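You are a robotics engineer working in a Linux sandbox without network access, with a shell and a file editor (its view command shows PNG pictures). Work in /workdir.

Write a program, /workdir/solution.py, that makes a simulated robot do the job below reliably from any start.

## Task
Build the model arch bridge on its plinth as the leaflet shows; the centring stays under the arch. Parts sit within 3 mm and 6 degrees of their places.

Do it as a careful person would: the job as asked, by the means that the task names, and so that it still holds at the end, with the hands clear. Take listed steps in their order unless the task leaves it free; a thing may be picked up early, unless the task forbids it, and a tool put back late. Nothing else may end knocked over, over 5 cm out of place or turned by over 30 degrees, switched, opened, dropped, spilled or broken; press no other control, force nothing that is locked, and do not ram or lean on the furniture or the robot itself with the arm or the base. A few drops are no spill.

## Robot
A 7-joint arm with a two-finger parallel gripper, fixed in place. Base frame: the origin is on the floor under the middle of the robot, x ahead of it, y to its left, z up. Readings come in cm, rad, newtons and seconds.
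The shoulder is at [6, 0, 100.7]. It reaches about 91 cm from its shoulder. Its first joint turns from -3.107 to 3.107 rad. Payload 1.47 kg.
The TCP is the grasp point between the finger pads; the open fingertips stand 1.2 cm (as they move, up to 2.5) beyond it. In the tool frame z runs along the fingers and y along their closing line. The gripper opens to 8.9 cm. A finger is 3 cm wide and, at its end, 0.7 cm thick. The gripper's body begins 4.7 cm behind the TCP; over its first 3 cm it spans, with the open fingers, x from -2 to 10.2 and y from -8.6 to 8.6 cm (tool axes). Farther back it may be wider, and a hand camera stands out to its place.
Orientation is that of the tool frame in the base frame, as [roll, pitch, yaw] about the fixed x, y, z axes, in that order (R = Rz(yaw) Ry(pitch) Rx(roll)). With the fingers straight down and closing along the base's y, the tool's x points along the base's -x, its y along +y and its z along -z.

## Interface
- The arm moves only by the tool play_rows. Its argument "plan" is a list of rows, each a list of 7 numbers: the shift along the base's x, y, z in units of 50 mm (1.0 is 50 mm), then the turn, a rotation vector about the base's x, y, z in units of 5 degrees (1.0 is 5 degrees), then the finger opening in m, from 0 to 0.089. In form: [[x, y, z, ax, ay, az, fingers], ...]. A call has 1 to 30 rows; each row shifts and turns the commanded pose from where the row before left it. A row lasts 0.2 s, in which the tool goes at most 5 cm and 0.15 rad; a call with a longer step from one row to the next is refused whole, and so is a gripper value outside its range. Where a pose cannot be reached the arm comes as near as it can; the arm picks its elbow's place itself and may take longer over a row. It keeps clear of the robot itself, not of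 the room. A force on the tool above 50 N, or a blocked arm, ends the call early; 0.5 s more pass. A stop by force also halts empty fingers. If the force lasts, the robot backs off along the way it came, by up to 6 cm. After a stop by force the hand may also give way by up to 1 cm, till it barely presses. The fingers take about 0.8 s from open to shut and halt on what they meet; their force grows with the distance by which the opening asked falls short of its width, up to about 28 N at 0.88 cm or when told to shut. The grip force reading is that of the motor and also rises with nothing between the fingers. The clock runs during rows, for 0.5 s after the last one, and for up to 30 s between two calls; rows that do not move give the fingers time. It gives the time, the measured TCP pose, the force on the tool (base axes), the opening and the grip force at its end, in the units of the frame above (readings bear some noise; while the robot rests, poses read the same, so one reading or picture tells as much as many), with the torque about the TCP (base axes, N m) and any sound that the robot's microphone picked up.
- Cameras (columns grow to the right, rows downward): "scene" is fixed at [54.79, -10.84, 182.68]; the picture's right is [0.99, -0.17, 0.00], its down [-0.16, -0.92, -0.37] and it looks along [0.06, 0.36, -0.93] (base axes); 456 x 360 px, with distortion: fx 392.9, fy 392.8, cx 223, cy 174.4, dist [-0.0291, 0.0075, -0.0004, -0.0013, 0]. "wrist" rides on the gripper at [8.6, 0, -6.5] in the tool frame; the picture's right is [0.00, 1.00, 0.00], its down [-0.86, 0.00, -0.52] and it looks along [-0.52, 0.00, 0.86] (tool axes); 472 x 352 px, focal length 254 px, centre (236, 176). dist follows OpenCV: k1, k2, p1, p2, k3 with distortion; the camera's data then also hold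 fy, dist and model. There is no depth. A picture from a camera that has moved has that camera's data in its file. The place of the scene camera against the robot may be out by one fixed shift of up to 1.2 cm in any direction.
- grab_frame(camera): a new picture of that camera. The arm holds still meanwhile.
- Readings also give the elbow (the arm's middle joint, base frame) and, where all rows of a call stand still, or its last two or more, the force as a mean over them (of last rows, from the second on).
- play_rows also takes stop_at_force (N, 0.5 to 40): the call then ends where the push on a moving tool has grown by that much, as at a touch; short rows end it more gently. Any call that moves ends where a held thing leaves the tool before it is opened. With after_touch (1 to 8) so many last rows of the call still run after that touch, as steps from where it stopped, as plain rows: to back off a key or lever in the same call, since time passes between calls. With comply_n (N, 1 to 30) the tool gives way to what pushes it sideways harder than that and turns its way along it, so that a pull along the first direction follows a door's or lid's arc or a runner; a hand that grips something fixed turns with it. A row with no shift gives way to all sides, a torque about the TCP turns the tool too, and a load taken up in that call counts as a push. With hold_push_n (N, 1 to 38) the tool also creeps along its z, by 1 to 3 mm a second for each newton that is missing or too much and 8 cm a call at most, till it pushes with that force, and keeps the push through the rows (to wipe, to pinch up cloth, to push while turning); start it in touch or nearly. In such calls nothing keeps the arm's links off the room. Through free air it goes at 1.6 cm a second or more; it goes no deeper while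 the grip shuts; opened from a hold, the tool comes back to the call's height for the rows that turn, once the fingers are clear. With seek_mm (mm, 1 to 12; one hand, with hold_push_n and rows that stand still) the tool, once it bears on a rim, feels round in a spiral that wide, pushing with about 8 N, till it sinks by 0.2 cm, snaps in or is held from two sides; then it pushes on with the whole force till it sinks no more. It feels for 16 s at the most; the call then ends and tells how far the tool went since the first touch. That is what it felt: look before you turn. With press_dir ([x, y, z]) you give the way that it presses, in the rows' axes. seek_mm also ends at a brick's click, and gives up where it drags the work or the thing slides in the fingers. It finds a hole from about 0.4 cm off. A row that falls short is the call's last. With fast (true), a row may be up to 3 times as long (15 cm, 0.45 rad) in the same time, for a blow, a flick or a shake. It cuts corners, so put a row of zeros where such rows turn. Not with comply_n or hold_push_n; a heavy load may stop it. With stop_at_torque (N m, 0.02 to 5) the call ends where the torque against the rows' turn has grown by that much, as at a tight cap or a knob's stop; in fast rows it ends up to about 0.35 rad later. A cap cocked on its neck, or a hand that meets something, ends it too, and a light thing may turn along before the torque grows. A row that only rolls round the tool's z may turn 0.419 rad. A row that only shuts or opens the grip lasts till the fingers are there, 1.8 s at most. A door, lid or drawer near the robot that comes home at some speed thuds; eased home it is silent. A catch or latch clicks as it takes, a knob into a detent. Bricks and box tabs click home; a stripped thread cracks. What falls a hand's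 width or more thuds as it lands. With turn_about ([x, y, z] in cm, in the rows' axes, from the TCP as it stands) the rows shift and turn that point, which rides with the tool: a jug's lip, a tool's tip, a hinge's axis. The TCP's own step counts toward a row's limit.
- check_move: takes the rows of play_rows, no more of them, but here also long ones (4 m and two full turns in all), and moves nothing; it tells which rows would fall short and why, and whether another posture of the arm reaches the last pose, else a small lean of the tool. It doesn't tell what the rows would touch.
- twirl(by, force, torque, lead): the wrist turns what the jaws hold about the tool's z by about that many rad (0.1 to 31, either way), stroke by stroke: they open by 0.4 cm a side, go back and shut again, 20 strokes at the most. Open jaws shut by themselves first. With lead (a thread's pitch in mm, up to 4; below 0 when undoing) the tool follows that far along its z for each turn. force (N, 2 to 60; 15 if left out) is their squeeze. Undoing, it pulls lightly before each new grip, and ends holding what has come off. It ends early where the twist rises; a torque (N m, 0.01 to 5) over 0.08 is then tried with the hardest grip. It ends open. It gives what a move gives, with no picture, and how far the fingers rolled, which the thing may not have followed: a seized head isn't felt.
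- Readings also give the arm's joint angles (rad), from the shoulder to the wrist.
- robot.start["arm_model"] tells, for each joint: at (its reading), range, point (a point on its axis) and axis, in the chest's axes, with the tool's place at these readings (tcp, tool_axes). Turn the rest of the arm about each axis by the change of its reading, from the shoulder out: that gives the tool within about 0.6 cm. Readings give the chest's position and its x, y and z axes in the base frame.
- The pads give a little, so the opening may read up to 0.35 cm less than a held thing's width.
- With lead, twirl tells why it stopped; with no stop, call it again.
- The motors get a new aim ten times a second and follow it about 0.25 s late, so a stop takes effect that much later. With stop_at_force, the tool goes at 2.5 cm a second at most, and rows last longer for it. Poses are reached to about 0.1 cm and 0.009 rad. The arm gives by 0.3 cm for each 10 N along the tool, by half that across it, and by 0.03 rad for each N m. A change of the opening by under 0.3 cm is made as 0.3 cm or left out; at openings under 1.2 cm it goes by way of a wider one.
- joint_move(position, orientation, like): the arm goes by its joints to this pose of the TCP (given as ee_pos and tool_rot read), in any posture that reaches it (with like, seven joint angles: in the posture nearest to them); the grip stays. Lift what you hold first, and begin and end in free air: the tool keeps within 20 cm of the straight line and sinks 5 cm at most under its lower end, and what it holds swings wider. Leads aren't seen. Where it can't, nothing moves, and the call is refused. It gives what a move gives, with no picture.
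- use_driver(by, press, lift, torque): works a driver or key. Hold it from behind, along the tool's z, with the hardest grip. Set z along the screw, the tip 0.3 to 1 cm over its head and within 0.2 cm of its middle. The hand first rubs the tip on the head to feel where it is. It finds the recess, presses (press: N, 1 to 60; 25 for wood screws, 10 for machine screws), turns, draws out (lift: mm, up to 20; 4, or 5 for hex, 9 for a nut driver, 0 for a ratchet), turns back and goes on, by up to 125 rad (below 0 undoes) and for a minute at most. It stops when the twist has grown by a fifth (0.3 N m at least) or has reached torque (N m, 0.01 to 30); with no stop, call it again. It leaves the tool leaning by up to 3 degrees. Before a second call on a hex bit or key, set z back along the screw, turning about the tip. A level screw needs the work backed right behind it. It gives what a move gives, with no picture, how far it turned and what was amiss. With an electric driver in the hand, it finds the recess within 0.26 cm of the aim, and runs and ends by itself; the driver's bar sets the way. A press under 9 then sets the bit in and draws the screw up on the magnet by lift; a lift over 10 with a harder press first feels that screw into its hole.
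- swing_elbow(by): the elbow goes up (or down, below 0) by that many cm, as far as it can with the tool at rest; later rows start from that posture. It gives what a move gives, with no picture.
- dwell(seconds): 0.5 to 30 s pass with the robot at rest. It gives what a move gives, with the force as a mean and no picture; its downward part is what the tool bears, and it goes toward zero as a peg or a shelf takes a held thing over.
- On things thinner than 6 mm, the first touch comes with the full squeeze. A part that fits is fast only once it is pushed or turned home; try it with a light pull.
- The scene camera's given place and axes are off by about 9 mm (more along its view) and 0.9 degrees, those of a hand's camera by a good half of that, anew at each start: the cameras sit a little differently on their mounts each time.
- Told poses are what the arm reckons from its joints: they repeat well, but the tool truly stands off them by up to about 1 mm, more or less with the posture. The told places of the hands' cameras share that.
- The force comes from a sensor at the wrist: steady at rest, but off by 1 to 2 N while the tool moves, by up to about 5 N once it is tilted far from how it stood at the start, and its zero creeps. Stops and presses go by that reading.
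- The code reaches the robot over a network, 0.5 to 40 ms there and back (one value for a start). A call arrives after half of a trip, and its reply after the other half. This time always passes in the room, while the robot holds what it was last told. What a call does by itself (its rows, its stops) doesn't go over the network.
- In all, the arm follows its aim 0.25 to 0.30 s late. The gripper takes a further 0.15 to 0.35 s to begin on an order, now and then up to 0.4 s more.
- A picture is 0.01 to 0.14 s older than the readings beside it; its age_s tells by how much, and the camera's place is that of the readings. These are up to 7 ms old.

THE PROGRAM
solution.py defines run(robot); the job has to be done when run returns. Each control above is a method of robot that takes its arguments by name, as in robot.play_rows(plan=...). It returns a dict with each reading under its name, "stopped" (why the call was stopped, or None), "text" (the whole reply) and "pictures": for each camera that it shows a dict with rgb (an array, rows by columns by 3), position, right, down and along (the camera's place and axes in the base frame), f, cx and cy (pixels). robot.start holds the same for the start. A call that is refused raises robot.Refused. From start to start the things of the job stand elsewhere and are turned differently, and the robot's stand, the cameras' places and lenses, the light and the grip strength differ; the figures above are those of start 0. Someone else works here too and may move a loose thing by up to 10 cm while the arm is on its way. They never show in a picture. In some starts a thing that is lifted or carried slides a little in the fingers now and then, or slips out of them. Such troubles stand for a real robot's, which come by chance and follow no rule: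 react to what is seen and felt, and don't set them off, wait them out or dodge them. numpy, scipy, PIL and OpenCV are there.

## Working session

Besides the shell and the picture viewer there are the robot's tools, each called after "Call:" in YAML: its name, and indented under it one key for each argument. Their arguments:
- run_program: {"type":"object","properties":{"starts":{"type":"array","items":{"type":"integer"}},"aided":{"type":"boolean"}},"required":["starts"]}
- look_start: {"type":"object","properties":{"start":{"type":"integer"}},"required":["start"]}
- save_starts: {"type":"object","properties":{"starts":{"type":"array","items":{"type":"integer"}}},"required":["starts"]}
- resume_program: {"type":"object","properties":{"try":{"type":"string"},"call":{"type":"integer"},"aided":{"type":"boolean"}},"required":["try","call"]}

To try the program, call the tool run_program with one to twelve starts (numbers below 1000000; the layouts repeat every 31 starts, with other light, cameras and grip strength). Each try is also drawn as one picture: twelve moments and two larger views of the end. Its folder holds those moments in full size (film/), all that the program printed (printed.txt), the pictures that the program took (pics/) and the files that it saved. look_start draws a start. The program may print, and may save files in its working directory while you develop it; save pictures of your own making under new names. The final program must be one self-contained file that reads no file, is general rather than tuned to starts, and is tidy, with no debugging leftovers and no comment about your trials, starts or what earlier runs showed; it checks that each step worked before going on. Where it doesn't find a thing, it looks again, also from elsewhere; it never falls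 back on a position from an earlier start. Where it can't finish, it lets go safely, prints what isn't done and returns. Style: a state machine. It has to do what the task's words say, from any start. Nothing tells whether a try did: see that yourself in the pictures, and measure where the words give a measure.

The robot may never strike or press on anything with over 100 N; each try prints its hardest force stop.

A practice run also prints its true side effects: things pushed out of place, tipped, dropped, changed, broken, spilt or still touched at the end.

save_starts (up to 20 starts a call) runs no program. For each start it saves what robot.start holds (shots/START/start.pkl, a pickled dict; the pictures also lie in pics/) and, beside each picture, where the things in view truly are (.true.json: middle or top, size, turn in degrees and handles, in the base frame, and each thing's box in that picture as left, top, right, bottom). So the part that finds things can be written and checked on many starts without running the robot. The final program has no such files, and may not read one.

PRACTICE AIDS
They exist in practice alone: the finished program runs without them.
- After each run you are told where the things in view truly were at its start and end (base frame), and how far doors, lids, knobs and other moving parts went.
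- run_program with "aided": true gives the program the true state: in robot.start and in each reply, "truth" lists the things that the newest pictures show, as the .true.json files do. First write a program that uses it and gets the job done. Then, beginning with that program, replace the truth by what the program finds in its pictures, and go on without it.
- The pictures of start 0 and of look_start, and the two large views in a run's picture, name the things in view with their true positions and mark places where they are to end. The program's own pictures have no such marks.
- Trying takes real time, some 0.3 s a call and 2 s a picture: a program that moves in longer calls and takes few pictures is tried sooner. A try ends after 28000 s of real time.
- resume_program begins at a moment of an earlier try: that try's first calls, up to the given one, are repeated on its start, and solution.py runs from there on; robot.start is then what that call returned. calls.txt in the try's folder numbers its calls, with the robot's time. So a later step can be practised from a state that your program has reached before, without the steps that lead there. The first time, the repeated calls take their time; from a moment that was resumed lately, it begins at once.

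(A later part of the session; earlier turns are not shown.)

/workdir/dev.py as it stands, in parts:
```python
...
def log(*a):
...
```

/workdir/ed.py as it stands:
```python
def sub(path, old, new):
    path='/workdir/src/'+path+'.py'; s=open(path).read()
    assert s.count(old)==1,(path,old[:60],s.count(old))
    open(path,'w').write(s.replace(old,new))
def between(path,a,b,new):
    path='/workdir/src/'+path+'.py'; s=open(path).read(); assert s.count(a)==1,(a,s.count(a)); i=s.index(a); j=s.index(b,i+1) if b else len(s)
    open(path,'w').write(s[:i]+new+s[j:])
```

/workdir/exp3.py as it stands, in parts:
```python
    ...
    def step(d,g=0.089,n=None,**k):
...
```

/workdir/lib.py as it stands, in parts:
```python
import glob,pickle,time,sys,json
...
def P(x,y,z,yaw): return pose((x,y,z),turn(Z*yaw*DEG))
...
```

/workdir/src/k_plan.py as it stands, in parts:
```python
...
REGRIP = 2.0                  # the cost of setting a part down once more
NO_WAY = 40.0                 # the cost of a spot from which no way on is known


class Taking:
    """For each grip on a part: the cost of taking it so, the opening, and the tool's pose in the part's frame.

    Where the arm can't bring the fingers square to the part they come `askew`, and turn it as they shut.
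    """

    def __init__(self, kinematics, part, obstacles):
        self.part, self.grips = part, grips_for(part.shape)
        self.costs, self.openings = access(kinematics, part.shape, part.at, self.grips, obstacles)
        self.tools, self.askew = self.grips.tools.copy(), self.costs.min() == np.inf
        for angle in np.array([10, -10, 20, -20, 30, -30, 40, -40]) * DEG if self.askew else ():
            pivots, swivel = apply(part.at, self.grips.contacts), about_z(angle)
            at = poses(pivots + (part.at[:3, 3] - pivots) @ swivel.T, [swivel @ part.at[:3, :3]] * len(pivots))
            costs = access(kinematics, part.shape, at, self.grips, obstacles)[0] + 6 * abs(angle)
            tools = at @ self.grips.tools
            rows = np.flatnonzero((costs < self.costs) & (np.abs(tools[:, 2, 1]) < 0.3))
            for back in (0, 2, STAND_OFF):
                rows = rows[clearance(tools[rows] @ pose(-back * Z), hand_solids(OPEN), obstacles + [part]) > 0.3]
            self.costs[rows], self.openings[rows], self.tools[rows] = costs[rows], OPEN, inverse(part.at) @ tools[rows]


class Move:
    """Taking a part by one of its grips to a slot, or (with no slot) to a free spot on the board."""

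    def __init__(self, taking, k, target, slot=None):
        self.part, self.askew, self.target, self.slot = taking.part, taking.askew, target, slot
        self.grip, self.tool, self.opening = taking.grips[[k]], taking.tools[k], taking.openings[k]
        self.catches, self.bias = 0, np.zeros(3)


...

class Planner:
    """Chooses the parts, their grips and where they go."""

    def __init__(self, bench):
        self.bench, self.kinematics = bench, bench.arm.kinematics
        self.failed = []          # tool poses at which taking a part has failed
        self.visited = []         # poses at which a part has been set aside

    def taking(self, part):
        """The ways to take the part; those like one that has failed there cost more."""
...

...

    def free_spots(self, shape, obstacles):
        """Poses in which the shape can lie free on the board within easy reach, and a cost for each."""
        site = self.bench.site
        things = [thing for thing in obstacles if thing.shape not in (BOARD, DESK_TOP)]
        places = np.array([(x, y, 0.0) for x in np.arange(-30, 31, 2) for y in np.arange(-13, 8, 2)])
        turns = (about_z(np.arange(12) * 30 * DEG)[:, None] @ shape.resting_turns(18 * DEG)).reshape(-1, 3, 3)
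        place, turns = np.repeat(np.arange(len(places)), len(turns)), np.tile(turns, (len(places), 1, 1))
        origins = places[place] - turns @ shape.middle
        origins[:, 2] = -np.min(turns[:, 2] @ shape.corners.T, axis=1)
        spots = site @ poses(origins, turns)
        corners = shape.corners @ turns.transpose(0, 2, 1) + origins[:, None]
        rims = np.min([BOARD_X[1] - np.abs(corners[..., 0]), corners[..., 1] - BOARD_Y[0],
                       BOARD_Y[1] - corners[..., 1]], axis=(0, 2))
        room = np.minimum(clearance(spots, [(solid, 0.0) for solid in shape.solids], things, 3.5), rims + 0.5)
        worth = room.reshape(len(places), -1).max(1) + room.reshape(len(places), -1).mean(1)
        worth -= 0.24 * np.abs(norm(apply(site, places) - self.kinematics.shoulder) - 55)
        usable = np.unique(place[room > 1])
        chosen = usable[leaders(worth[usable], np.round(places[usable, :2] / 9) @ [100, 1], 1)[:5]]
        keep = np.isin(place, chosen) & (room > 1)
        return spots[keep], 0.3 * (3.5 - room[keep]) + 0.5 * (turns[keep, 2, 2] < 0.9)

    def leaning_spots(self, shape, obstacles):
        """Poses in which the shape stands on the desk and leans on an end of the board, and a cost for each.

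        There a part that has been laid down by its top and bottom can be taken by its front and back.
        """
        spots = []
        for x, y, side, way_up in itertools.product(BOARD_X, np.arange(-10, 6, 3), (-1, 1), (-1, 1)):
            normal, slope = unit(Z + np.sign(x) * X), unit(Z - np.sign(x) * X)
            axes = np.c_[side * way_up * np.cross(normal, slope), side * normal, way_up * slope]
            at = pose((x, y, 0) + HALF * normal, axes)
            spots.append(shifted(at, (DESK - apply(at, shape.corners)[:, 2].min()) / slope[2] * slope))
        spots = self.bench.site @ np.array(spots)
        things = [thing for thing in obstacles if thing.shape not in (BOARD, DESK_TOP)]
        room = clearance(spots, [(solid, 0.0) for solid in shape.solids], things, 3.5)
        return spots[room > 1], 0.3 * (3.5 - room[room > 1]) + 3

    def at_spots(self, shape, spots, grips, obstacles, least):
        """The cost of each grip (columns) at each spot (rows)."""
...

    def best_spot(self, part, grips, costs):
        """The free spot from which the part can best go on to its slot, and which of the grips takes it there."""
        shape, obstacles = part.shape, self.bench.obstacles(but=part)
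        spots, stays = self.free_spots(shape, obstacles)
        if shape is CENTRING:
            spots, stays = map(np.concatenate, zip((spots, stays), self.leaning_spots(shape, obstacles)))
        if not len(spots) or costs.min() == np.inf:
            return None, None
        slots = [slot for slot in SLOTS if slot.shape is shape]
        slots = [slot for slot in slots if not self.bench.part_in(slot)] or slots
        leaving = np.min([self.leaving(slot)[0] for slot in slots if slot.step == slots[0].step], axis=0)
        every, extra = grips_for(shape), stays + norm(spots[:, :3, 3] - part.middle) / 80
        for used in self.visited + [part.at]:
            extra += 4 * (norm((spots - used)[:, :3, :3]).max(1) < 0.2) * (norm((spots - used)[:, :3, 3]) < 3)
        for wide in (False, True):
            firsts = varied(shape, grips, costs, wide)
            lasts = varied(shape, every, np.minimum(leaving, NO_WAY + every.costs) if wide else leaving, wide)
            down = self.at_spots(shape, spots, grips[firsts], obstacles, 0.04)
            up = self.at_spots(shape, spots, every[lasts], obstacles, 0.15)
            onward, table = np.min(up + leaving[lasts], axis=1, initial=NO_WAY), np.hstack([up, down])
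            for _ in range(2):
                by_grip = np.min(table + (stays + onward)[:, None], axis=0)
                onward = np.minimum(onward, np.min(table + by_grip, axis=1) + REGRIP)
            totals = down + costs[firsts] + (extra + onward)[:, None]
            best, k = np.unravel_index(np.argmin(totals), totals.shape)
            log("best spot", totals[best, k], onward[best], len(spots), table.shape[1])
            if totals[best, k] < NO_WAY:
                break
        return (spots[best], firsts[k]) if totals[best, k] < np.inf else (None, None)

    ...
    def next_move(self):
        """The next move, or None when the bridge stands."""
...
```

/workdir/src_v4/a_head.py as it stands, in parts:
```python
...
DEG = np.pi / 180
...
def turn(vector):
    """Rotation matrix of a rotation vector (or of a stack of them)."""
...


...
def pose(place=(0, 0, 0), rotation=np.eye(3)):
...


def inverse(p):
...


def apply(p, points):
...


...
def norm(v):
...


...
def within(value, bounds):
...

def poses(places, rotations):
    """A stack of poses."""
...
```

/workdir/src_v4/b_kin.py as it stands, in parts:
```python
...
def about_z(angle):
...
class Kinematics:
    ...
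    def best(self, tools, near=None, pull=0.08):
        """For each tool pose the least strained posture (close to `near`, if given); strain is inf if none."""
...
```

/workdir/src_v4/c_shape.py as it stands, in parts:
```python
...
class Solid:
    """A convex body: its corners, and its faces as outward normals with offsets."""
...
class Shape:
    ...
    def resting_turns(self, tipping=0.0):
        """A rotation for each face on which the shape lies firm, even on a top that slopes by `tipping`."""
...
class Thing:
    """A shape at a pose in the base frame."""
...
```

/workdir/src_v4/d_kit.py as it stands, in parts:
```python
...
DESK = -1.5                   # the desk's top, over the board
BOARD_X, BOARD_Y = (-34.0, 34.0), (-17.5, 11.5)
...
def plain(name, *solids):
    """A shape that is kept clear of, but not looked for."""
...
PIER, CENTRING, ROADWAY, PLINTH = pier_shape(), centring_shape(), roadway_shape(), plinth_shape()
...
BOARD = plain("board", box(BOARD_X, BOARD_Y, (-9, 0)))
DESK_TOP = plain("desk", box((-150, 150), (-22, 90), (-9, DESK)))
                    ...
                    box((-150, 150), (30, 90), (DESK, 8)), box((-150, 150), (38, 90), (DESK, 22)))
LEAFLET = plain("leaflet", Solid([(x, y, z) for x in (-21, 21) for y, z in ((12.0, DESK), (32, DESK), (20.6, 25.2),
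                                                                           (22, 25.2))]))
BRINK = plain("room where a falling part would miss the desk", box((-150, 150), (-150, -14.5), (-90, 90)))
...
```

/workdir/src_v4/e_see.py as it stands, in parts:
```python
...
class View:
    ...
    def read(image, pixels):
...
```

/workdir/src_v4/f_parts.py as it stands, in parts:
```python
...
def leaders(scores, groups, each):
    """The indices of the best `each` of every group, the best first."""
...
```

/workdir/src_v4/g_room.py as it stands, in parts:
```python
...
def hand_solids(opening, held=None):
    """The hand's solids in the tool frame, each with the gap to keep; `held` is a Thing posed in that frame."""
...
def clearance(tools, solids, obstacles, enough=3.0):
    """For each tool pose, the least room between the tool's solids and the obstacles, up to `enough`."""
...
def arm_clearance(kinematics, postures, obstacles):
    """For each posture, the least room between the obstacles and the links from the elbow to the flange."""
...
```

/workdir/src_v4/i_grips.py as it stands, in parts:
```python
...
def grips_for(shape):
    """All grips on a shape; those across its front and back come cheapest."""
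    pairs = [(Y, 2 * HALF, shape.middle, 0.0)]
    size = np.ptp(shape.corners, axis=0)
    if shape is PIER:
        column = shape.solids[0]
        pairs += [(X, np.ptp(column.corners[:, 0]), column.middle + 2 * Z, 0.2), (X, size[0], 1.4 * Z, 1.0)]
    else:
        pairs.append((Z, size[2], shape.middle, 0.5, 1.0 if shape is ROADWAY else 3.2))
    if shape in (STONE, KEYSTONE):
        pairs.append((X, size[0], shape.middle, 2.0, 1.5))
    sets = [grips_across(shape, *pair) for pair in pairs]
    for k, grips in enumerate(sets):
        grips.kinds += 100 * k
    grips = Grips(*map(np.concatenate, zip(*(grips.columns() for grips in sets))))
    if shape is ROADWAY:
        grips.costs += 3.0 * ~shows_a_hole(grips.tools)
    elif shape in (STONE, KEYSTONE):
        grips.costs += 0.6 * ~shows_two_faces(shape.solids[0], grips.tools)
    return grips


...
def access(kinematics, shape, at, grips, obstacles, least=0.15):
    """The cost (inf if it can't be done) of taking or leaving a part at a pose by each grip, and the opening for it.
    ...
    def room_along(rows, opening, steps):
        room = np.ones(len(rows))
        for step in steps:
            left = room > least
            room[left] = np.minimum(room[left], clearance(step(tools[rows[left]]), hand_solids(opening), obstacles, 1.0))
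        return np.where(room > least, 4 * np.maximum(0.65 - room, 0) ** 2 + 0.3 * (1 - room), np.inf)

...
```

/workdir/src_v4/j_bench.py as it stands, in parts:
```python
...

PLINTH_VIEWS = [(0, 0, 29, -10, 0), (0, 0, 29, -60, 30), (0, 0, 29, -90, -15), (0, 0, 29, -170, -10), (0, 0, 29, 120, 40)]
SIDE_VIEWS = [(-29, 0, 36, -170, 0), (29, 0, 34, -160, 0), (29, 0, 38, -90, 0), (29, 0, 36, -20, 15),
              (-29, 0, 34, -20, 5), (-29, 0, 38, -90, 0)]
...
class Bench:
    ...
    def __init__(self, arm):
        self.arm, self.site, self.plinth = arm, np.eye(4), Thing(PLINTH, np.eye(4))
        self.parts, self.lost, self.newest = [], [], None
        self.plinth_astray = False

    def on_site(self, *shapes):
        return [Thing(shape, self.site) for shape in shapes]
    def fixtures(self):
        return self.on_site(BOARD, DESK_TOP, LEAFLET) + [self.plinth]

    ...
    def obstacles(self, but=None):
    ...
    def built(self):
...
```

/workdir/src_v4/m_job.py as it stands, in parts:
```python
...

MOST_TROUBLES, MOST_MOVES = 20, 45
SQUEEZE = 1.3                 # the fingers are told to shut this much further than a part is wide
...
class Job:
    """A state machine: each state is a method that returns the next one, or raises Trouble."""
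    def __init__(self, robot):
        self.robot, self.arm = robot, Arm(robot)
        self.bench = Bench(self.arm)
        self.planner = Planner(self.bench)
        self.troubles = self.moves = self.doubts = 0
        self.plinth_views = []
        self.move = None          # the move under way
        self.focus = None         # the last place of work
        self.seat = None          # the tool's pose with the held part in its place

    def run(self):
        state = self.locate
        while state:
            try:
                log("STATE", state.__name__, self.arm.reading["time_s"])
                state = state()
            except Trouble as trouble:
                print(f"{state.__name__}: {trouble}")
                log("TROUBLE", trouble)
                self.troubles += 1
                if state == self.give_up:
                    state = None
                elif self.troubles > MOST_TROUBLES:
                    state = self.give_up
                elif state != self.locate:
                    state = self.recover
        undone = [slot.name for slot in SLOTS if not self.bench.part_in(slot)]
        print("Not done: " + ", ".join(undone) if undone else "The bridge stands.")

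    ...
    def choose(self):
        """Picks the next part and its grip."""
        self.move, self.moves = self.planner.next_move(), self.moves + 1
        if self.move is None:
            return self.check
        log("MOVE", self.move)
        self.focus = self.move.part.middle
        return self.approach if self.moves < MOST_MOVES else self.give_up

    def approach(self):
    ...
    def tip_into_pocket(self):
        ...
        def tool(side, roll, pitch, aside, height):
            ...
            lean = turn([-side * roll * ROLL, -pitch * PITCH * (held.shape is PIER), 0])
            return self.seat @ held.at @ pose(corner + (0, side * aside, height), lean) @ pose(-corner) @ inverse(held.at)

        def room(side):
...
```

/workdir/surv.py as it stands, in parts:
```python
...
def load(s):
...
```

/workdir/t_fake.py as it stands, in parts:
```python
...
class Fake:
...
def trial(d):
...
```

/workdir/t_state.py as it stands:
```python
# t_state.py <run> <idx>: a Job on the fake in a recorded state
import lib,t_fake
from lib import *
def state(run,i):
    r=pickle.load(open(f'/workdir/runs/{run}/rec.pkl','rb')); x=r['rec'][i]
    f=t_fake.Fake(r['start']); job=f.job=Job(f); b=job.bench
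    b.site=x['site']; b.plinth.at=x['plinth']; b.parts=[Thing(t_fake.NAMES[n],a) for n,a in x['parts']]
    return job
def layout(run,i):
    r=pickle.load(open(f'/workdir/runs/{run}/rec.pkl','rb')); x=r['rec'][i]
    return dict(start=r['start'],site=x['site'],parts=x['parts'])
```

```bash
cd /workdir && cat > t_x.py <<'E'
from t_state import *
job=state('018_start140',25); b=job.bench; P=job.planner; K=P.kinematics
part=[p for p in b.parts if p.shape is PIER and p not in b.built()][0]
t=P.taking(part); k=np.argmin(t.costs); g=t.grips[[k]]; obs=b.obstacles(but=part); S=inverse(b.site)
spots,st=P.free_spots(PIER,obs)
for s in spots:
    tl=s@g.tools[0]
    if tl[2,2]>-.5: continue
    q,strain=K.best(tl)
    print(apply(S@s,PIER.middle).round(0),(S@tl)[:3,2].round(1),'strain',strain.round(1),'shut',clearance(tl,hand_solids(7.),obs).round(2),'open',[clearance(tl@pose(-bk*Z),hand_solids(8.),obs).round(2)[0] for bk in (0,1.5,3,5)],'arm',arm_clearance(K,q,obs).round(1),access(K,PIER,s,g,obs,0.04)[0])
E
OMP_NUM_THREADS=1 python t_x.py
```

```text
[-26.   3.   2.] [-0.7 -0.4 -0.6] strain [inf] shut [-0.83] open [np.float64(-1.29), np.float64(-1.54), np.float64(-1.79), np.float64(-2.13)] arm [37.8] [inf]
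[-24.   5.   2.] [-0.8  0.  -0.6] strain [0.1] shut [-1.66] open [np.float64(-1.9), np.float64(-0.93), np.float64(-2.08), np.float64(-1.95)] arm [1.5] [inf]
[-24.   5.   2.] [-0.7 -0.4 -0.6] strain [inf] shut [-0.54] open [np.float64(-1.0), np.float64(-1.26), np.float64(-1.51), np.float64(-1.84)] arm [37.8] [inf]
[-24.   5.   2.] [ 0.  -0.8 -0.6] strain [inf] shut [-0.62] open [np.float64(-0.78), np.float64(-1.58), np.float64(-1.15), np.float64(-1.7)] arm [37.8] [inf]
[-24.   5.   2.] [ 0.8 -0.  -0.6] strain [inf] shut [1.69] open [np.float64(1.4), np.float64(1.47), np.float64(1.6), np.float64(3.0)] arm [37.8] [inf]
[-22.   5.   2.] [-0.8  0.  -0.6] strain [0.1] shut [-1.55] open [np.float64(-1.79), np.float64(-1.27), np.float64(-2.02), np.float64(-2.01)] arm [3.5] [inf]
[-22.   5.   2.] [ 0.8 -0.  -0.6] strain [inf] shut [0.82] open [np.float64(0.47), np.float64(1.37), np.float64(1.43), np.float64(1.88)] arm [37.8] [inf]
```

```bash
cd /workdir && python - <<'E'
from ed import *
between('k_plan','    def free_spots(','    def leaning_spots(','''    def free_spots(self, shape, grips, obstacles):
        """Poses in which the shape can lie free, at a few places to which these grips can bring it, and their costs.

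        The places lie on the board, or else on the desk at its ends.
        """
        site = self.bench.site
        places = np.array([(x, y, DESK * (x not in range(-34, 35))) for x in range(-44, 45, 2) for y in range(-13, 8, 2)])
        turns = (about_z(np.arange(12) * 30 * DEG)[:, None] @ shape.resting_turns(18 * DEG)).reshape(-1, 3, 3)
        place, turns = np.repeat(np.arange(len(places)), len(turns)), np.tile(turns, (len(places), 1, 1))
        origins = places[place] - turns @ shape.middle
        origins[:, 2] = places[place, 2] - np.min(turns[:, 2] @ shape.corners.T, axis=1)
        spots, on_desk = site @ poses(origins, turns), places[place, 2] < 0
        x, y, _ = (shape.corners @ turns.transpose(0, 2, 1) + origins[:, None]).T
        rims = np.min([(BOARD_X[1] - np.abs(x)) * (1 - 2 * on_desk), y - BOARD_Y[0], BOARD_Y[1] - y], axis=(0, 1))
        room = np.minimum(room_for(shape, spots, obstacles), rims + 0.5)
        worth = room.reshape(len(places), -1).max(1) + room.reshape(len(places), -1).mean(1) + 2 * places[:, 2]
        worth -= 0.24 * np.abs(norm(apply(site, places) - self.kinematics.shoulder) - 55)
        rows = np.flatnonzero(room > 1)
        usable = np.unique(place[rows[self.at_spots(shape, spots[rows], grips, obstacles, 0.04).min(1) < np.inf]])
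        chosen = usable[leaders(worth[usable], np.round(places[usable, :2] / 9) @ [100, 1], 1)[:5]]
        keep = np.isin(place, chosen) & (room > 1)
        return spots[keep], (0.3 * (3.5 - room) + 0.5 * (turns[:, 2, 2] < 0.9) + on_desk)[keep]

''')
sub('k_plan','''        things = [thing for thing in obstacles if thing.shape not in (BOARD, DESK_TOP)]
        room = clearance(spots, [(solid, 0.0) for solid in shape.solids], things, 3.5)
''','''        room = room_for(shape, spots, obstacles)
''')
sub('k_plan','''class Planner:
''','''def room_for(shape, spots, obstacles):
    """How far the shape at each spot lies from all but the board and the desk."""
    things = [thing for thing in obstacles if thing.shape not in (BOARD, DESK_TOP)]
    return clearance(spots, [(solid, 0.0) for solid in shape.solids], things, 3.5)


class Planner:
''')
sub('k_plan','''        spots, stays = self.free_spots(shape, obstacles)
''','''        if costs.min() == np.inf:
            return None, None
        spots, stays = self.free_spots(shape, grips[leaders(-costs, grips.kinds, 1)[:min(np.sum(costs < np.inf), 3)]], obstacles)
''')
sub('k_plan',"        if not len(spots) or costs.min() == np.inf:\n","        if not len(spots):\n")
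E
cat > t_x.py <<'E'
from t_state import *
job=state('018_start140',25); b=job.bench; P=job.planner; K=P.kinematics; S=inverse(b.site)
lib.log=lambda *a:print(*a)
t=time.time(); m=P.next_move(); print(time.time()-t, apply(S@m.target,PIER.middle),(S@m.target)[:3,:3].round(1))
E
OMP_NUM_THREADS=1 python t_x.py
```

```text
table ['right pier'] [[13.42715016134866]]
best spot 15.286502289075397 4.182267776036361 250 92
9.989500761032104 [-42.   -9.    0.7] [[ 1.  0. -0.]
 [-0.  0.  1.]
 [-0. -1.  0.]]
```

```bash
cd /workdir && python - <<'E'
from ed import *
sub('k_plan','''        spots, stays = self.free_spots(shape, grips[leaders(-costs, grips.kinds, 1)[:min(np.sum(costs < np.inf), 3)]], obstacles)
''','''        cheapest = leaders(-costs, grips.kinds, 1)[:3]
        spots, stays = self.free_spots(shape, grips[cheapest[costs[cheapest] < np.inf]], obstacles)
''')
E
cat > t_far2.py <<'E'
# t_far2.py <n>: share of plausibly fallen piers for which a grip exists
from t_state import *
def cases(n,seed=0):
    rnd=np.random.default_rng(seed); rests=[R for R in PIER.resting_turns(5*DEG) if abs(R[2,2])<.3]
    for k in range(n):
        d=pickle.load(open(f'lay/{rnd.choice([L for L in range(31) if L!=1])}.pkl','rb')); S=inverse(d['site'])
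        f=t_fake.Fake(d['start']); job=f.job=Job(f); b=job.bench; b.site=b.plinth.at=d['site']
        b.parts=[Thing(t_fake.NAMES[n_],a) for n_,a in d['parts']]
        p=max([p for p in b.parts if p.shape is PIER],key=lambda p:apply(S,p.middle)[0])
        while True:
            Q=about_z(rnd.uniform(-np.pi,np.pi))@rests[rnd.integers(len(rests))]; o=np.r_[rnd.uniform(23,34),rnd.uniform(17,21),0]-Q@PIER.middle; o[2]=DESK-(PIER.corners@Q[2]).min()
            p.at=b.site@pose(o,Q)
            if Q[1,2]>.7 and clearance(p.at,[(s,0.) for s in PIER.solids],b.on_site(BOARD,LEAFLET))[0]>.1: break
        m=apply(S,p.middle)
        yield job,p,f"({m[0]:.0f},{m[1]:.0f}) r{norm(p.middle-job.planner.kinematics.shoulder):.0f} up{Q[2].round(0)} top{np.arctan2(Q[1,2],Q[0,2])/DEG:.0f}"
if __name__=='__main__':
    for L in (6,16,19,26):
        d=pickle.load(open(f'lay/{L}.pkl','rb')); S=inverse(d['site'])
        for n_,a in d['parts']:
            Q=(S@a)[:3,:3]
            if n_=='pier' and Q[2,2]<.5: print(L,Q[2].round(1),'top %.0f'%(np.arctan2(Q[1,2],Q[0,2])/DEG))
    ok=0
    for job,p,txt in cases(int(sys.argv[1])):
        t=job.planner.taking(p); n=(t.costs<np.inf).sum(); ok+=n>0
        if n<3: print(n,txt,flush=True)
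    print('ok',ok)
E
time OMP_NUM_THREADS=1 python t_far2.py 50
```

```text
6 [-0.  1.  0.] top 77
16 [ 0. -1.  0.] top 124
19 [-0. -1.  0.] top 64
26 [ 0. -1. -0.] top 128
0 (27,18) r81 up[-1.  0.  0.] top54
1 (29,18) r90 up[0. 1. 0.] top123
0 (33,19) r95 up[ 0. -1.  0.] top133
0 (27,19) r89 up[-1.  0.  0.] top46
1 (32,18) r93 up[ 0. -1.  0.] top86
0 (25,19) r81 up[ 0. -1.  0.] top90
0 (30,19) r89 up[0. 1. 0.] top115
0 (26,20) r96 up[-1.  0.  0.] top73
0 (24,20) r95 up[ 0. -1.  0.] top122
0 (29,18) r88 up[0. 1. 0.] top48
0 (31,20) r99 up[ 0. -1.  0.] top111
0 (27,21) r98 up[ 0. -1.  0.] top117
0 (27,19) r87 up[-1.  0.  0.] top47
0 (28,19) r83 up[-1.  0.  0.] top45
0 (26,18) r77 up[ 0. -1.  0.] top81
0 (26,20) r88 up[-1.  0.  0.] top80
0 (28,19) r92 up[0. 1. 0.] top133
0 (34,20) r97 up[ 0. -1.  0.] top68
0 (27,20) r86 up[0. 1. 0.] top135
2 (31,18) r93 up[-1.  0.  0.] top120
0 (25,19) r90 up[ 0. -1.  0.] top108
0 (29,20) r94 up[-1.  0.  0.] top46
ok 31
real	1m14.338s
user	1m14.022s
sys	0m0.276s
```

```bash
cd /workdir && cat > t_x.py <<'E'
from t_far2 import *
hard=[(j,p,t) for j,p,t in cases(70) if abs(p.at[2,1])>.9 and (j.planner.taking(p).costs<np.inf).sum()<2]
print(len(hard),'hard of',sum(abs(p.at[2,1])>.9 for j,p,t in cases(70)))
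def count(tag):
    print(tag.ljust(16),' '.join('%4d'%(j.planner.taking(p).costs<np.inf).sum() for j,p,t in hard),flush=True)
for j,p,t in hard: print(t)
count('base')
ga=lib.grips_across
def slight(shape,closing,width,through,penalty,least_area=3.2): return ga(shape,closing,width,through,penalty,1.0)
lib.grips_across=slight; lib.grips_for.cache_clear(); print(len(grips_for(PIER).costs)); count('slight')
old=LEAFLET.solids[0]; LEAFLET.solids[0]=Solid(old.corners*[20.2/21,1,1]); count('+leaflet')
ac=lib.access; lib.access=lambda *a,**k:ac(*a,least=0.0); count('+least')
lib.STAND_OFF=3.5; count('+standoff')
E
time OMP_NUM_THREADS=1 python t_x.py
```

```text
17 hard of 34
(29,18) r90 up[0. 1. 0.] top123
(33,19) r95 up[ 0. -1.  0.] top133
(32,18) r93 up[ 0. -1.  0.] top86
(25,19) r81 up[ 0. -1.  0.] top90
(30,19) r89 up[0. 1. 0.] top115
(24,20) r95 up[ 0. -1.  0.] top122
(29,18) r88 up[0. 1. 0.] top48
(31,20) r99 up[ 0. -1.  0.] top111
(27,21) r98 up[ 0. -1.  0.] top117
(26,18) r77 up[ 0. -1.  0.] top81
(28,19) r92 up[0. 1. 0.] top133
(34,20) r97 up[ 0. -1.  0.] top68
(27,20) r86 up[0. 1. 0.] top135
(25,19) r90 up[ 0. -1.  0.] top108
(34,20) r92 up[0. 1. 0.] top124
(27,20) r93 up[0. 1. 0.] top109
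(34,20) r94 up[ 0. -1.  0.] top113
base                1    0    1    0    0    0    0    0    0    0    0    0    0    0    0    0    0
10198
slight              3    0    4    0    3    0    0    0    0    0    0    0    0    0    0    0    1
+leaflet            3    0    4    1    3    0   22    0    0    0    0    0    0   12    0    0    1
+least              3    0    4    1    3    0   22    0    0    0    0    0    0   13    0    0    1
+standoff           3    0    5    1    3    0   22    0    0    0    0    0    0   13    0    0    1
real	2m53.483s
user	2m52.961s
sys	0m0.460s
```

```bash
cd /workdir && cat > t_x.py <<'E'
from t_far2 import *
import inspect,textwrap
hard=[(j,p,t) for j,p,t in cases(70) if abs(p.at[2,1])>.9]
hard=[h for h in hard if (h[0].planner.taking(h[1]).costs<np.inf).sum()<2]
for j,p,t in hard: j.bench.parts=[p]; j.bench.missing=lambda:{}
def count(tag):
    print(tag.ljust(16),' '.join('%4d'%(j.planner.taking(p).costs<np.inf).sum() for j,p,t in hard),flush=True)
print(' '*16,' '.join('%4s'%t.split()[1] for j,p,t in hard))
print(len(grips_for(PIER).costs));count('alone')
src=open('src/k_plan.py').read(); src=src[src.index('class Taking'):src.index('class Move')]
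exec(src.replace('[10, -10, 20, -20, 30, -30, 40, -40]','[7, -7, 14, -14, 20, -20, 30, -30, 40, -40]').replace('> 0.3]','> 0.15]'),vars(lib)); count('+angles')
ga=lib.grips_across
def slight(shape,closing,width,through,penalty,least_area=3.2): return ga(shape,closing,width,through,penalty,1.0 if width>6 else least_area)
lib.grips_across=slight; lib.grips_for.cache_clear(); print(len(grips_for(PIER).costs)); count('+slight')
old=LEAFLET.solids[0]; LEAFLET.solids[0]=Solid(old.corners*[19.5/21,1,1]); count('+leaflet')
acl=lib.arm_clearance; lib.arm_clearance=lambda *a:acl(*a)+2; count('+arm')
E
time OMP_NUM_THREADS=1 python t_x.py
```

```text
                  r90  r95  r93  r81  r89  r95  r88  r99  r98  r77  r92  r97  r86  r90  r92  r93  r94
9716
alone               1    0    1    0    0    0    0    0    0    0    0    0    0    0    0    0    3
+angles             4    0    1    0    1    0    0    0    0    0    0    0    0    0    0    0    3
9848
+slight             8    0    5    0    4    0    0    0    0    0    0    0    0    1    0    0    7
+leaflet            8    0    5   44    4    0   66    0    0   69    0    0    0   28    0    0    7
+arm                8    0    5   45    4    0   66    0    0   76    0    0    0   28    0    0    7
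real	2m28.470s
user	2m27.875s
sys	0m0.508s
```

```bash
cd /workdir && cat > t_acc.py <<'E'
import re,glob,sys,numpy as np
np.set_printoptions(precision=2,suppress=True,linewidth=200)
E={};B={}
for f in sorted(sum([glob.glob(f'runs/{r}_start*/log.txt') for r in sys.argv[1:]],[])):
    L=open(f).read().split('\n'); j=[i for i,l in enumerate(L) if l.startswith('JUDGE')]
    if not j or float(L[j[0]].split()[-1])>5: continue
    m=[l for l in L if l.startswith('misses')][-1]
    P=lambda s:{n.strip():np.array(v.split(),float) for n,v in re.findall(r'([a-z][a-z ]{5,})\[([^\]]*)\]',s)}
    t,b=P(L[j[0]+1]),P(m)
    for n in t: E.setdefault(n,[]).append(t[n]); B.setdefault(n,[]).append(b[n])
    w=max(t,key=lambda n:np.linalg.norm(t[n]))
    if np.linalg.norm(t[w])>1.9: print(f[5:18],w,t[w],'believed',b[w])
for n in E:
    e,b=np.array(E[n]),np.array(B[n]); print(n.ljust(18),'mean',e.mean(0),'sd',e.std(0),'| belief-truth mean',(b-e).mean(0),'sd',(b-e).std(0))
E
python t_acc.py 015 017 018; python - <<'E'
import pickle
r=pickle.load(open('/workdir/runs/018_start131/rec.pkl','rb')); print(r['rec'][-1]['truth'][:2])
E
```

```text
[{'name': 'bridge pier', 'centre': [50.5, 28.7, 88.0], 'size': [7.0, 4.4, 10.6], 'yaw': 134.0, 'tilt': 0, 'foot_top_z': [82.7, 93.3]}, {'name': 'bridge pier', 'centre': [64.5, 14.3, 88.0], 'size': [7.0, 4.4, 10.6], 'yaw': -46.0, 'tilt': 0, 'foot_top_z': [82.7, 93.3]}]Traceback (most recent call last):
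  File "/workdir/t_acc.py", line 10, in <module>
    for n in t: E.setdefault(n,[]).append(t[n]); B.setdefault(n,[]).append(b[n])
                                                                           ~^^^
KeyError: 'left pier'
```

```bash
cd /workdir && sed -i "s/m=\[l for l in L if l.startswith('misses')\]\[-1\]/m=[l for l in L if l.startswith('misses')][-1][7:]/" t_acc.py && python t_acc.py 015 017 018
```

```text
015_start79/l keystone [-1.4  1.4 -0.5] believed [-0.1  0.1 -0.4]
015_start84/l roadway [ 1.4  1.4 -0.5] believed [ 0.7  0.4 -0. ]
015_start89/l keystone [ 1.4  1.4 -0.5] believed [ 0.2  0.  -0.3]
018_start130/ left upper stone [-1.4  1.4  0.5] believed [-0.2  0.7  0.3]
018_start131/ left lower stone [-1.  -1.9  0.7] believed [-1.  -0.4  0.8]
018_start133/ keystone [-0.7  2.1 -0.5] believed [-0.2  0.4 -0.2]
018_start144/ right upper stone [-0.1  2.  -0.5] believed [0.3 0.6 0.1]
left pier          mean [-0.51 -0.12  0.  ] sd [0.42 0.78 0.  ] | belief-truth mean [-0.04 -0.33  0.15] sd [0.47 0.71 0.19]
right pier         mean [0.43 0.32 0.  ] sd [0.44 0.64 0.  ] | belief-truth mean [ 0.16 -0.31  0.3 ] sd [0.42 0.69 0.21]
centring           mean [-0.    0.38  0.3 ] sd [0.56 0.51 0.  ] | belief-truth mean [ 0.34 -0.49  0.08] sd [0.69 0.53 0.16]
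left lower stone   mean [-0.09  0.39 -0.03] sd [0.53 0.82 0.45] | belief-truth mean [-0.16 -0.33  0.15] sd [0.39 0.73 0.36]
right lower stone  mean [ 0.06  0.48 -0.21] sd [0.41 0.68 0.29] | belief-truth mean [ 0.   -0.39  0.35] sd [0.38 0.6  0.28]
left upper stone   mean [-0.37  0.56 -0.14] sd [0.55 0.54 0.48] | belief-truth mean [ 0.1  -0.36  0.16] sd [0.55 0.39 0.42]
right upper stone  mean [0.36 0.43 0.05] sd [0.39 0.65 0.5 ] | belief-truth mean [ 0.17 -0.35 -0.01] sd [0.31 0.42 0.47]
keystone           mean [-0.15  0.7  -0.5 ] sd [0.69 0.56 0.  ] | belief-truth mean [ 0.24 -0.65  0.22] sd [0.59 0.54 0.11]
roadway            mean [ 0.    0.06 -0.5 ] sd [0.52 0.51 0.  ] | belief-truth mean [-0.01 -0.06  0.55] sd [0.33 0.44 0.37]
```

```bash
cd /workdir && python - <<'E'
from ed import *
sub('k_plan',"[10, -10, 20, -20, 30, -30, 40, -40]","[7, -7, 14, -14, 20, -20, 30, -30, 40, -40]")
sub('k_plan',"obstacles + [part]) > 0.3]","obstacles + [part]) > 0.2]")
sub('i_grips','''        pairs += [(X, np.ptp(column.corners[:, 0]), column.middle + 2 * Z, 0.2), (X, size[0], 1.4 * Z, 1.0)]
''','''        pairs += [(X, np.ptp(column.corners[:, 0]), column.middle + 2 * Z, 0.2), (X, size[0], 1.4 * Z, 1.0),
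                  (X, size[0], 1.4 * Z, 7.0, 1.0)]
''')
between('d_kit','LEAFLET = plain(','BRINK = ','''LEAFLETS = [plain("leaflet", Solid([(x, y, z) for x in (-half, half)         # as it is, and less what may be brushed
                                    for y, z in ((12.0, DESK), (32, DESK), (20.6, 25.2), (22, 25.2))]))
            for half in (21, 20.2, 19.4)]
LEAFLET = LEAFLETS[0]
''')
sub('j_bench','''        self.plinth_astray = False

''','''        self.plinth_astray, self.leaflet = False, LEAFLET

''')
sub('j_bench',"self.on_site(BOARD, DESK_TOP, LEAFLET)","self.on_site(BOARD, DESK_TOP, self.leaflet)")
sub('m_job',"self.troubles = self.moves = self.doubts = 0","self.troubles = self.moves = self.doubts = self.dead_ends = 0")
sub('m_job','''        """Picks the next part and its grip."""
        self.move, self.moves = self.planner.next_move(), self.moves + 1
''','''        """Picks the next part and its grip; where none can be reached, the fingers may go closer to the leaflet."""
        if self.dead_ends > len(LEAFLETS) + 1 or self.moves > MOST_MOVES:
            return self.give_up
        self.bench.leaflet, self.dead_ends = LEAFLETS[min(self.dead_ends, len(LEAFLETS) - 1)], self.dead_ends + 1
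        self.move, self.moves, self.dead_ends = self.planner.next_move(), self.moves + 1, 0
''')
sub('m_job',"        return self.approach if self.moves < MOST_MOVES else self.give_up\n","        return self.approach\n")
sub('m_job',"MOST_TROUBLES, MOST_MOVES = 20, 45","MOST_TROUBLES, MOST_MOVES = 20, 35")
# roadway tipping
sub('k_plan','''        site = self.bench.site
        places = np.array([(x, y, DESK * (x not in range(-34, 35))) for x in range(-44, 45, 2) for y in range(-13, 8, 2)])
        turns = (about_z(np.arange(12) * 30 * DEG)[:, None] @ shape.resting_turns(18 * DEG)).reshape(-1, 3, 3)
''','''        site, rests = self.bench.site, shape.resting_turns(18 * DEG)
        places = np.array([(x, y, DESK * (abs(x) > BOARD_X[1])) for x in range(-44, 45, 2) for y in range(-13, 8, 2)])
        if shape is ROADWAY:
            rests = np.concatenate([rests, turn(np.outer((-1, 1), TOPPLE * X))])
        turns = (about_z(np.arange(12) * 30 * DEG)[:, None] @ rests).reshape(-1, 3, 3)
''')
sub('k_plan','''NO_WAY = 40.0 ''','''TOPPLE = 50 * DEG             # a roadway that lies on its side is let go at this slant, and settles on its base
NO_WAY = 40.0 ''')
sub('k_plan','''            for _ in range(2):
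''','''            if shape is ROADWAY:
                onward[within(spots[:, 2, 2], np.cos([TOPPLE + 0.1, TOPPLE - 0.1]))] = 4 * REGRIP
            for _ in range(2):
''')
E
sed -n 1,200p src/k_plan.py | sed -n 60,150p
```

```text
        self.failed = []          # tool poses at which taking a part has failed
        self.visited = []         # poses at which a part has been set aside

    def taking(self, part):
        """The ways to take the part; those like one that has failed there cost more."""
        taking = Taking(self.kinematics, part, self.bench.obstacles(but=part))
        for tool in self.failed:
            apart = part.at @ taking.tools - tool
            taking.costs += 1.5 * (norm(apart[:, :3, :3]).max(1) < 0.3) * (norm(apart[:, :3, 3]) < 3)
        return taking

    def leaving(self, slot, obstacles=None):
        """Each grip's cost for leaving a part in the slot (by default, when its turn has come), and the part's pose."""
        plinth = self.bench.plinth.at
        earlier = [Thing(other.shape, plinth @ other.ways[0]) for other in SLOTS if other.step < slot.step]
        obstacles, targets = obstacles or self.bench.fixtures() + earlier, plinth @ np.array(slot.ways)
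        costs = np.array([access(self.kinematics, slot.shape, at, grips_for(slot.shape), obstacles)[0]
                          for at in targets])
        return costs.min(0), targets[costs.argmin(0)]

    def free_spots(self, shape, grips, obstacles):
        """Poses in which the shape can lie free, at a few places to which these grips can bring it, and their costs.

        The places lie on the board, or else on the desk at its ends.
        """
        site, rests = self.bench.site, shape.resting_turns(18 * DEG)
        places = np.array([(x, y, DESK * (abs(x) > BOARD_X[1])) for x in range(-44, 45, 2) for y in range(-13, 8, 2)])
        if shape is ROADWAY:
            rests = np.concatenate([rests, turn(np.outer((-1, 1), TOPPLE * X))])
        turns = (about_z(np.arange(12) * 30 * DEG)[:, None] @ rests).reshape(-1, 3, 3)
        place, turns = np.repeat(np.arange(len(places)), len(turns)), np.tile(turns, (len(places), 1, 1))
        origins = places[place] - turns @ shape.middle
        origins[:, 2] = places[place, 2] - np.min(turns[:, 2] @ shape.corners.T, axis=1)
        spots, on_desk = site @ poses(origins, turns), places[place, 2] < 0
        x, y, _ = (shape.corners @ turns.transpose(0, 2, 1) + origins[:, None]).T
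        rims = np.min([(BOARD_X[1] - np.abs(x)) * (1 - 2 * on_desk), y - BOARD_Y[0], BOARD_Y[1] - y], axis=(0, 1))
        room = np.minimum(room_for(shape, spots, obstacles), rims + 0.5)
        worth = room.reshape(len(places), -1).max(1) + room.reshape(len(places), -1).mean(1) + 2 * places[:, 2]
        worth -= 0.24 * np.abs(norm(apply(site, places) - self.kinematics.shoulder) - 55)
        rows = np.flatnonzero(room > 1)
        usable = np.unique(place[rows[self.at_spots(shape, spots[rows], grips, obstacles, 0.04).min(1) < np.inf]])
        chosen = usable[leaders(worth[usable], np.round(places[usable, :2] / 9) @ [100, 1], 1)[:5]]
        keep = np.isin(place, chosen) & (room > 1)
        return spots[keep], (0.3 * (3.5 - room) + 0.5 * (turns[:, 2, 2] < 0.9) + on_desk)[keep]

    def leaning_spots(self, shape, obstacles):
        """Poses in which the shape stands on the desk and leans on an end of the board, and a cost for each.

        There a part that has been laid down by its top and bottom can be taken by its front and back.
        """
        spots = []
        for x, y, side, way_up in itertools.product(BOARD_X, np.arange(-10, 6, 3), (-1, 1), (-1, 1)):
            normal, slope = unit(Z + np.sign(x) * X), unit(Z - np.sign(x) * X)
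            axes = np.c_[side * way_up * np.cross(normal, slope), side * normal, way_up * slope]
            at = pose((x, y, 0) + HALF * normal, axes)
            spots.append(shifted(at, (DESK - apply(at, shape.corners)[:, 2].min()) / slope[2] * slope))
        spots = self.bench.site @ np.array(spots)
        room = room_for(shape, spots, obstacles)
        return spots[room > 1], 0.3 * (3.5 - room[room > 1]) + 3

    def at_spots(self, shape, spots, grips, obstacles, least):
        """The cost of each grip (columns) at each spot (rows)."""
        count = len(grips.costs)
        at, rows = np.repeat(spots, count, 0), np.tile(np.arange(count), len(spots))
        return access(self.kinematics, shape, at, grips[rows], obstacles, least)[0].reshape(len(spots), count)

    def best_spot(self, part, grips, costs):
        """The free spot from which the part can best go on to its slot, and which of the grips takes it there."""
        shape, obstacles = part.shape, self.bench.obstacles(but=part)
        if costs.min() == np.inf:
            return None, None
        cheapest = leaders(-costs, grips.kinds, 1)[:3]
        spots, stays = self.free_spots(shape, grips[cheapest[costs[cheapest] < np.inf]], obstacles)
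        if shape is CENTRING:
            spots, stays = map(np.concatenate, zip((spots, stays), self.leaning_spots(shape, obstacles)))
        if not len(spots):
            return None, None
        slots = [slot for slot in SLOTS if slot.shape is shape]
        slots = [slot for slot in slots if not self.bench.part_in(slot)] or slots
        leaving = np.min([self.leaving(slot)[0] for slot in slots if slot.step == slots[0].step], axis=0)
        every, extra = grips_for(shape), stays + norm(spots[:, :3, 3] - part.middle) / 80
        for used in self.visited + [part.at]:
            extra += 4 * (norm((spots - used)[:, :3, :3]).max(1) < 0.2) * (norm((spots - used)[:, :3, 3]) < 3)
        for wide in (False, True):
            firsts = varied(shape, grips, costs, wide)
            lasts = varied(shape, every, np.minimum(leaving, NO_WAY + every.costs) if wide else leaving, wide)
            down = self.at_spots(shape, spots, grips[firsts], obstacles, 0.04)
            up = self.at_spots(shape, spots, every[lasts], obstacles, 0.15)
            onward, table = np.min(up + leaving[lasts], axis=1, initial=NO_WAY), np.hstack([up, down])
            if shape is ROADWAY:
                onward[within(spots[:, 2, 2], np.cos([TOPPLE + 0.1, TOPPLE - 0.1]))] = 4 * REGRIP
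```

```bash
cd /workdir && export OMP_NUM_THREADS=1; (timeout 560 python t_drop.py roadway 3 16 > v/f1.txt 2>&1 & timeout 560 python t_far.py 0 6 16 6 26 > v/f2.txt 2>&1; wait); cut -c1-330 v/f1.txt v/f2.txt
```

```text
layout 3 up [0. 1. 0.]
Not done: roadway
   y/z -8/8 -3/6 -3/19 -9/19 -9/16 -3/6 -8/25 -12/18 -12/19
   moves 8 troubles 0 time 318 legs 23 | adway[-12, -8, 2]>[-24, -3, 2][0.  0.8 0.6] k115 t29/48 ; adway[-24, -3, 2]>[-24, -3, 2][0.  0.8 0.6] k118 t40/39 ; adway[-24, -3, 2]>[-24, -3, 2][-0.   0.8  0.6] k116 t43/44 ; adway[-24, -3, 2]>[12, -9, 2][0.  0.8 0.6] k116 t44/44 ; adway[12, -9, 2]>[22, -3, 2][-0.   0.8  0.6] k154 t40/4
layout 3 up [-0.  0. -1.]
Not done: roadway
   y/z -3/4 -13/10 -11/18 -11/18 -3/4 -3/18 -3/4 -8/19 -3/4
   moves 8 troubles 0 time 322 legs 20 | adway[-28, 0, 1]>[-22, -3, 1][-0. -0. -1.] k36 t0/0 ; adway[-22, -3, 1]>[12, -11, 1][-0. -0. -1.] k36 t0/0 ; adway[12, -11, 1]>[12, -11, 1][-0.  0. -1.] k0 t0/0 ; adway[12, -11, 1]>[22, -3, 1][-0. -0. -1.] k0 t0/0 ; adway[22, -3, 1]>[22, -3, 1][-0. -0. -1.] k0 t0/0 ; adway[22, -3, 1]>[22,
layout 3 up [-0. -1.  0.]
Not done: roadway
   y/z -3/8 -3/6 -3/19 -9/19 -9/19 -3/6 -8/25 -12/18 -12/19
   moves 8 troubles 0 time 315 legs 22 | adway[-25, -1, 2]>[-24, -3, 2][-0.  -0.8  0.6] k135 t9/40 ; adway[-24, -3, 2]>[-24, -3, 2][-0.  -0.8  0.6] k100 t40/39 ; adway[-24, -3, 2]>[-24, -3, 2][ 0.  -0.8  0.6] k134 t43/44 ; adway[-24, -3, 2]>[12, -9, 2][-0.  -0.8  0.6] k134 t44/44 ; adway[12, -9, 2]>[22, -3, 2][ 0.  -0.8  0.6] k1
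layout 16 up [0. 1. 0.]
Not done: roadway
   y/z -12/16 -11/7 -11/7 -12/11 -3/6 -11/20 -13/20 -12/14 -11/7
   moves 8 troubles 0 time 324 legs 20 | adway[-4, -12, 2]>[2, -11, 2][-0.   0.8  0.6] k153 t10/40 ; adway[2, -11, 2]>[6, -11, 2][-0.   0.8  0.6] k117 t40/40 ; adway[6, -11, 2]>[-12, -9, 2][-0.   0.8  0.6] k154 t39/39 ; adway[-12, -9, 2]>[-22, -3, 2][0.  0.8 0.6] k118 t39/39 ; adway[-22, -3, 2]>[-22, -3, 2][0.  0.8 0.6] k118 t39
layout 16 up [-0.  0. -1.]
Not done: roadway
   y/z -11/18 -11/18 -11/4 -11/18 -11/18 -11/18 -11/18 -3/18 -3/4
   moves 8 troubles 0 time 346 legs 28 | adway[10, -11, 1]>[6, -11, 1][-0.  0. -1.] k0 t0/0 ; adway[6, -11, 1]>[6, -11, 1][-0. -0. -1.] k0 t0/0 ; adway[6, -11, 1]>[2, -11, 1][-0. -0. -1.] k36 t0/0 ; adway[2, -11, 1]>[2, -11, 1][-0.  0. -1.] k0 t0/0 ; adway[2, -11, 1]>[-12, -11, 1][-0. -0. -1.] k0 t0/0 ; adway[-12, -11, 1]>[-12, 
layout 16 up [-0. -1.  0.]
Not done: roadway
   y/z -11/19 -11/7 -11/7 -12/11 -3/6 -11/20 -13/20 -12/14 -11/7
   moves 8 troubles 0 time 326 legs 21 | adway[-21, 5, 2]>[2, -11, 2][ 0.  -0.8  0.6] k171 t9/40 ; adway[2, -11, 2]>[6, -11, 2][ 0.  -0.8  0.6] k135 t40/40 ; adway[6, -11, 2]>[-12, -9, 2][ 0.  -0.8  0.6] k136 t39/39 ; adway[-12, -9, 2]>[-22, -3, 2][-0.  -0.8  0.6] k100 t39/39 ; adway[-22, -3, 2]>[-22, -3, 2][-0.  -0.8  0.6] k100
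16 0a 0a 0a 0a 0a 0a
6 0a 0a 0 0a 0 0a
26 0 0 0 0 0 0
```

```bash
cd /workdir
export OMP_NUM_THREADS=1; mkdir -p v/reg; rm -rf /tmp/reg; mkdir /tmp/reg; cat lib.py | head -20; cat src/*.py | grep -vE '^\s*(if [^:]*: )?log\(' > /tmp/final.py; awk 'length>120{print FILENAME":"FNR": "length}' /tmp/final.py; python -m pyflakes /tmp/final.py 2>&1 | head; python -m pycodestyle --max-line-length=120 /tmp/final.py 2>&1 | head; python - <<'E'
import ast,re,collections
s=open('/tmp/final.py').read(); t=ast.parse(s)
names=collections.Counter(re.findall(r'[A-Za-z_]\w*',s))
print([n for n in names if names[n]==1 and any((isinstance(x,(ast.FunctionDef,ast.ClassDef)) and x.name==n) or (isinstance(x,ast.Name) and x.id==n and isinstance(x.ctx,ast.Store)) or (isinstance(x,ast.Attribute) and x.attr==n and isinstance(x.ctx,ast.Store)) or (isinstance(x,ast.alias) and x.name==n) or (isinstance(x,ast.arg) and x.arg==n) for x in ast.walk(t))])
for f in ast.walk(t):
    if isinstance(f,ast.FunctionDef):
        st={x.id for x in ast.walk(f) if isinstance(x,ast.Name) and isinstance(x.ctx,ast.Store)}|{a.arg for a in f.args.args}; ld={x.id for x in ast.walk(f) if isinstance(x,ast.Name) and isinstance(x.ctx,ast.Load)}
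        if st-ld-{'_','self'}: print(f.name,st-ld)
E
```

```text
import glob,pickle,time,sys,json
def log(*a): pass
for _f in sorted(glob.glob('/workdir/src/[a-y]_*.py')): exec(compile(open(_f).read(),_f,'exec'))
np.set_printoptions(precision=2,suppress=True,linewidth=170)
def P(x,y,z,yaw): return pose((x,y,z),turn(Z*yaw*DEG))
def desc(p): return f"{p[:3,3].round(2)} {Rotation.from_matrix(p[:3,:3]).as_euler('xyz',degrees=True).round(1)}"
def draw(view,things,k=2,others=()):
    im=cv2.resize(view.colour.clip(0,255).astype('uint8')[:,:,::-1],None,fx=k,fy=k,interpolation=cv2.INTER_CUBIC)
    for t in things:
        m=Marks(t,view,list(things)+list(others),2.0)
        for p,o,c in zip(m.pixels,m.offsets,m.contrast):
            cv2.circle(im,tuple(((p+.5)*k-.5).round().astype(int)),1,(255,0,0) if c>2.5 and abs(o)<1 else (0,0,255),-1)
    return np.ascontiguousarray(im[::-1,::-1])
/tmp/final.py:1223: 121
/tmp/final.py:1244: 122
/tmp/final.py:1874: 122
python3.13: No module named pyflakes
python3.13: No module named pycodestyle
['numpy', '__getitem__']
```

```bash
cd /workdir && python - <<'E'
from ed import *
sub('i_grips','''            room[left] = np.minimum(room[left], clearance(step(tools[rows[left]]), hand_solids(opening), obstacles, 1.0))
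''','''            room[left] = np.minimum(room[left], clearance(step(tools[rows[left]]), hand_solids(opening), obstacles, 1))
''')
sub('j_bench','''(0, 0, 29, -170, -10), (0, 0, 29, 120, 40)]''','''(0, 0, 29, -170, -10),
                (0, 0, 29, 120, 40)]''')
sub('j_bench','''PLINTH_VIEWS = [''','''# Wished-for views: the place looked at (x, y), the distance, the camera's side and its tilt (degrees).
PLINTH_VIEWS = [''')
sub('m_job','''            return self.seat @ held.at @ pose(corner + (0, side * aside, height), lean) @ pose(-corner) @ inverse(held.at)
''','''            leaning = pose(corner + (0, side * aside, height), lean) @ pose(-corner)
            return self.seat @ held.at @ leaning @ inverse(held.at)
''')
sub('m_job',"            except Trouble as trouble:","            except (Trouble, self.robot.Refused) as trouble:")
E
export OMP_NUM_THREADS=1; nohup python t_fake.py 0 1 2 3 5 6 9 13 > v/reg/a.txt 2>&1 &
cd /workdir; OMP_NUM_THREADS=1 timeout 575 python t_fake.py 16 19 24 25 26 27 29 > v/reg/b.txt 2>&1; cat v/reg/a.txt v/reg/b.txt | grep -v "y/z" | cut -c1-300
```

```text
layout 0
layout 16
```

```bash
cd /workdir; ps aux | grep -E "t_fake|t_drop|t_far" | grep -v grep | cut -c1-150; uptime; cat v/reg/a.txt v/reg/b.txt | cut -c1-300; grep -n "leaning = \|Refused) as" src/m_job.py
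```

```text
 20:25:04 up 12:41,  0 users,  load average: 1.06, 1.54, 1.50
layout 0
layout 16
32:            except (Trouble, self.robot.Refused) as trouble:
229:            leaning = pose(corner + (0, side * aside, height), lean) @ pose(-corner)
```

```bash
cd /workdir && kill 7299; cat > t_x.py <<'E'
import faulthandler; faulthandler.dump_traceback_later(100,exit=True)
import sys; sys.argv+=['-v']
from t_state import *
t_fake.trial(pickle.load(open('lay/0.pkl','rb')))
E
OMP_NUM_THREADS=1 python -u t_x.py 2>&1 | cut -c1-200 | tail -30
```

```text
   pier[-24, 5, 5]>left pier k54 t0/0
   table ['centring'] [[0.0024190600338407525]]
   tring[-27, -4, 3]>centring k18 t0/0
   table ['left lower stone', 'right lower stone', 'left upper stone', 'right upper stone'] [[8.5072611327083, 8.5072611327083, 101.36301140851954, 101.56788109752294], [8.501083342607687, 8.501083342
   best spot 42.795452747757906 40.0 360 20
   best spot 42.795452747757906 40.0 360 1086
   stone[31, -3, 2]>[-22, -3, 2][-0. -0.  1.] k51 t30/29
   table ['left lower stone', 'right lower stone', 'left upper stone', 'right upper stone'] [[8.5072611327083, 8.5072611327083, 101.36301140851954, 101.56788109752294], [8.501083342607687, 8.501083342
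   best spot 41.06250461115083 40.0 360 55
   best spot 41.06250461115083 40.0 360 1135
   stone[-22, -3, 2]>[-22, -3, 2][-0. -0.  1.] k53 t9/9
   table ['left lower stone', 'right lower stone', 'left upper stone', 'right upper stone'] [[8.5072611327083, 8.5072611327083, 101.36301140851954, 101.56788109752294], [8.501083342607687, 8.501083342
   best spot 40.377566973054726 40.0 360 48
Timeout (0:01:40)!
Thread 0x00007ff43eab5780 (most recent call first):
  File "/workdir/src/c_shape.py", line 17 in distance
  File "/workdir/src/g_room.py", line 31 in clearance
  File "/workdir/src/i_grips.py", line 100 in room_along
  File "/workdir/src/i_grips.py", line 107 in access
  File "/workdir/src/k_plan.py", line 124 in at_spots
  File "/workdir/src/k_plan.py", line 147 in best_spot
  File "/workdir/src/k_plan.py", line 162 in to_a_spot
  File "/workdir/src/k_plan.py", line 168 in aside
  File "/workdir/src/k_plan.py", line 201 in next_move
  File "/workdir/src/m_job.py", line 87 in choose
  File "/workdir/src/m_job.py", line 31 in run
  File "/workdir/t_fake.py", line 54 in trial
  File "/workdir/t_x.py", line 4 in <module>
```

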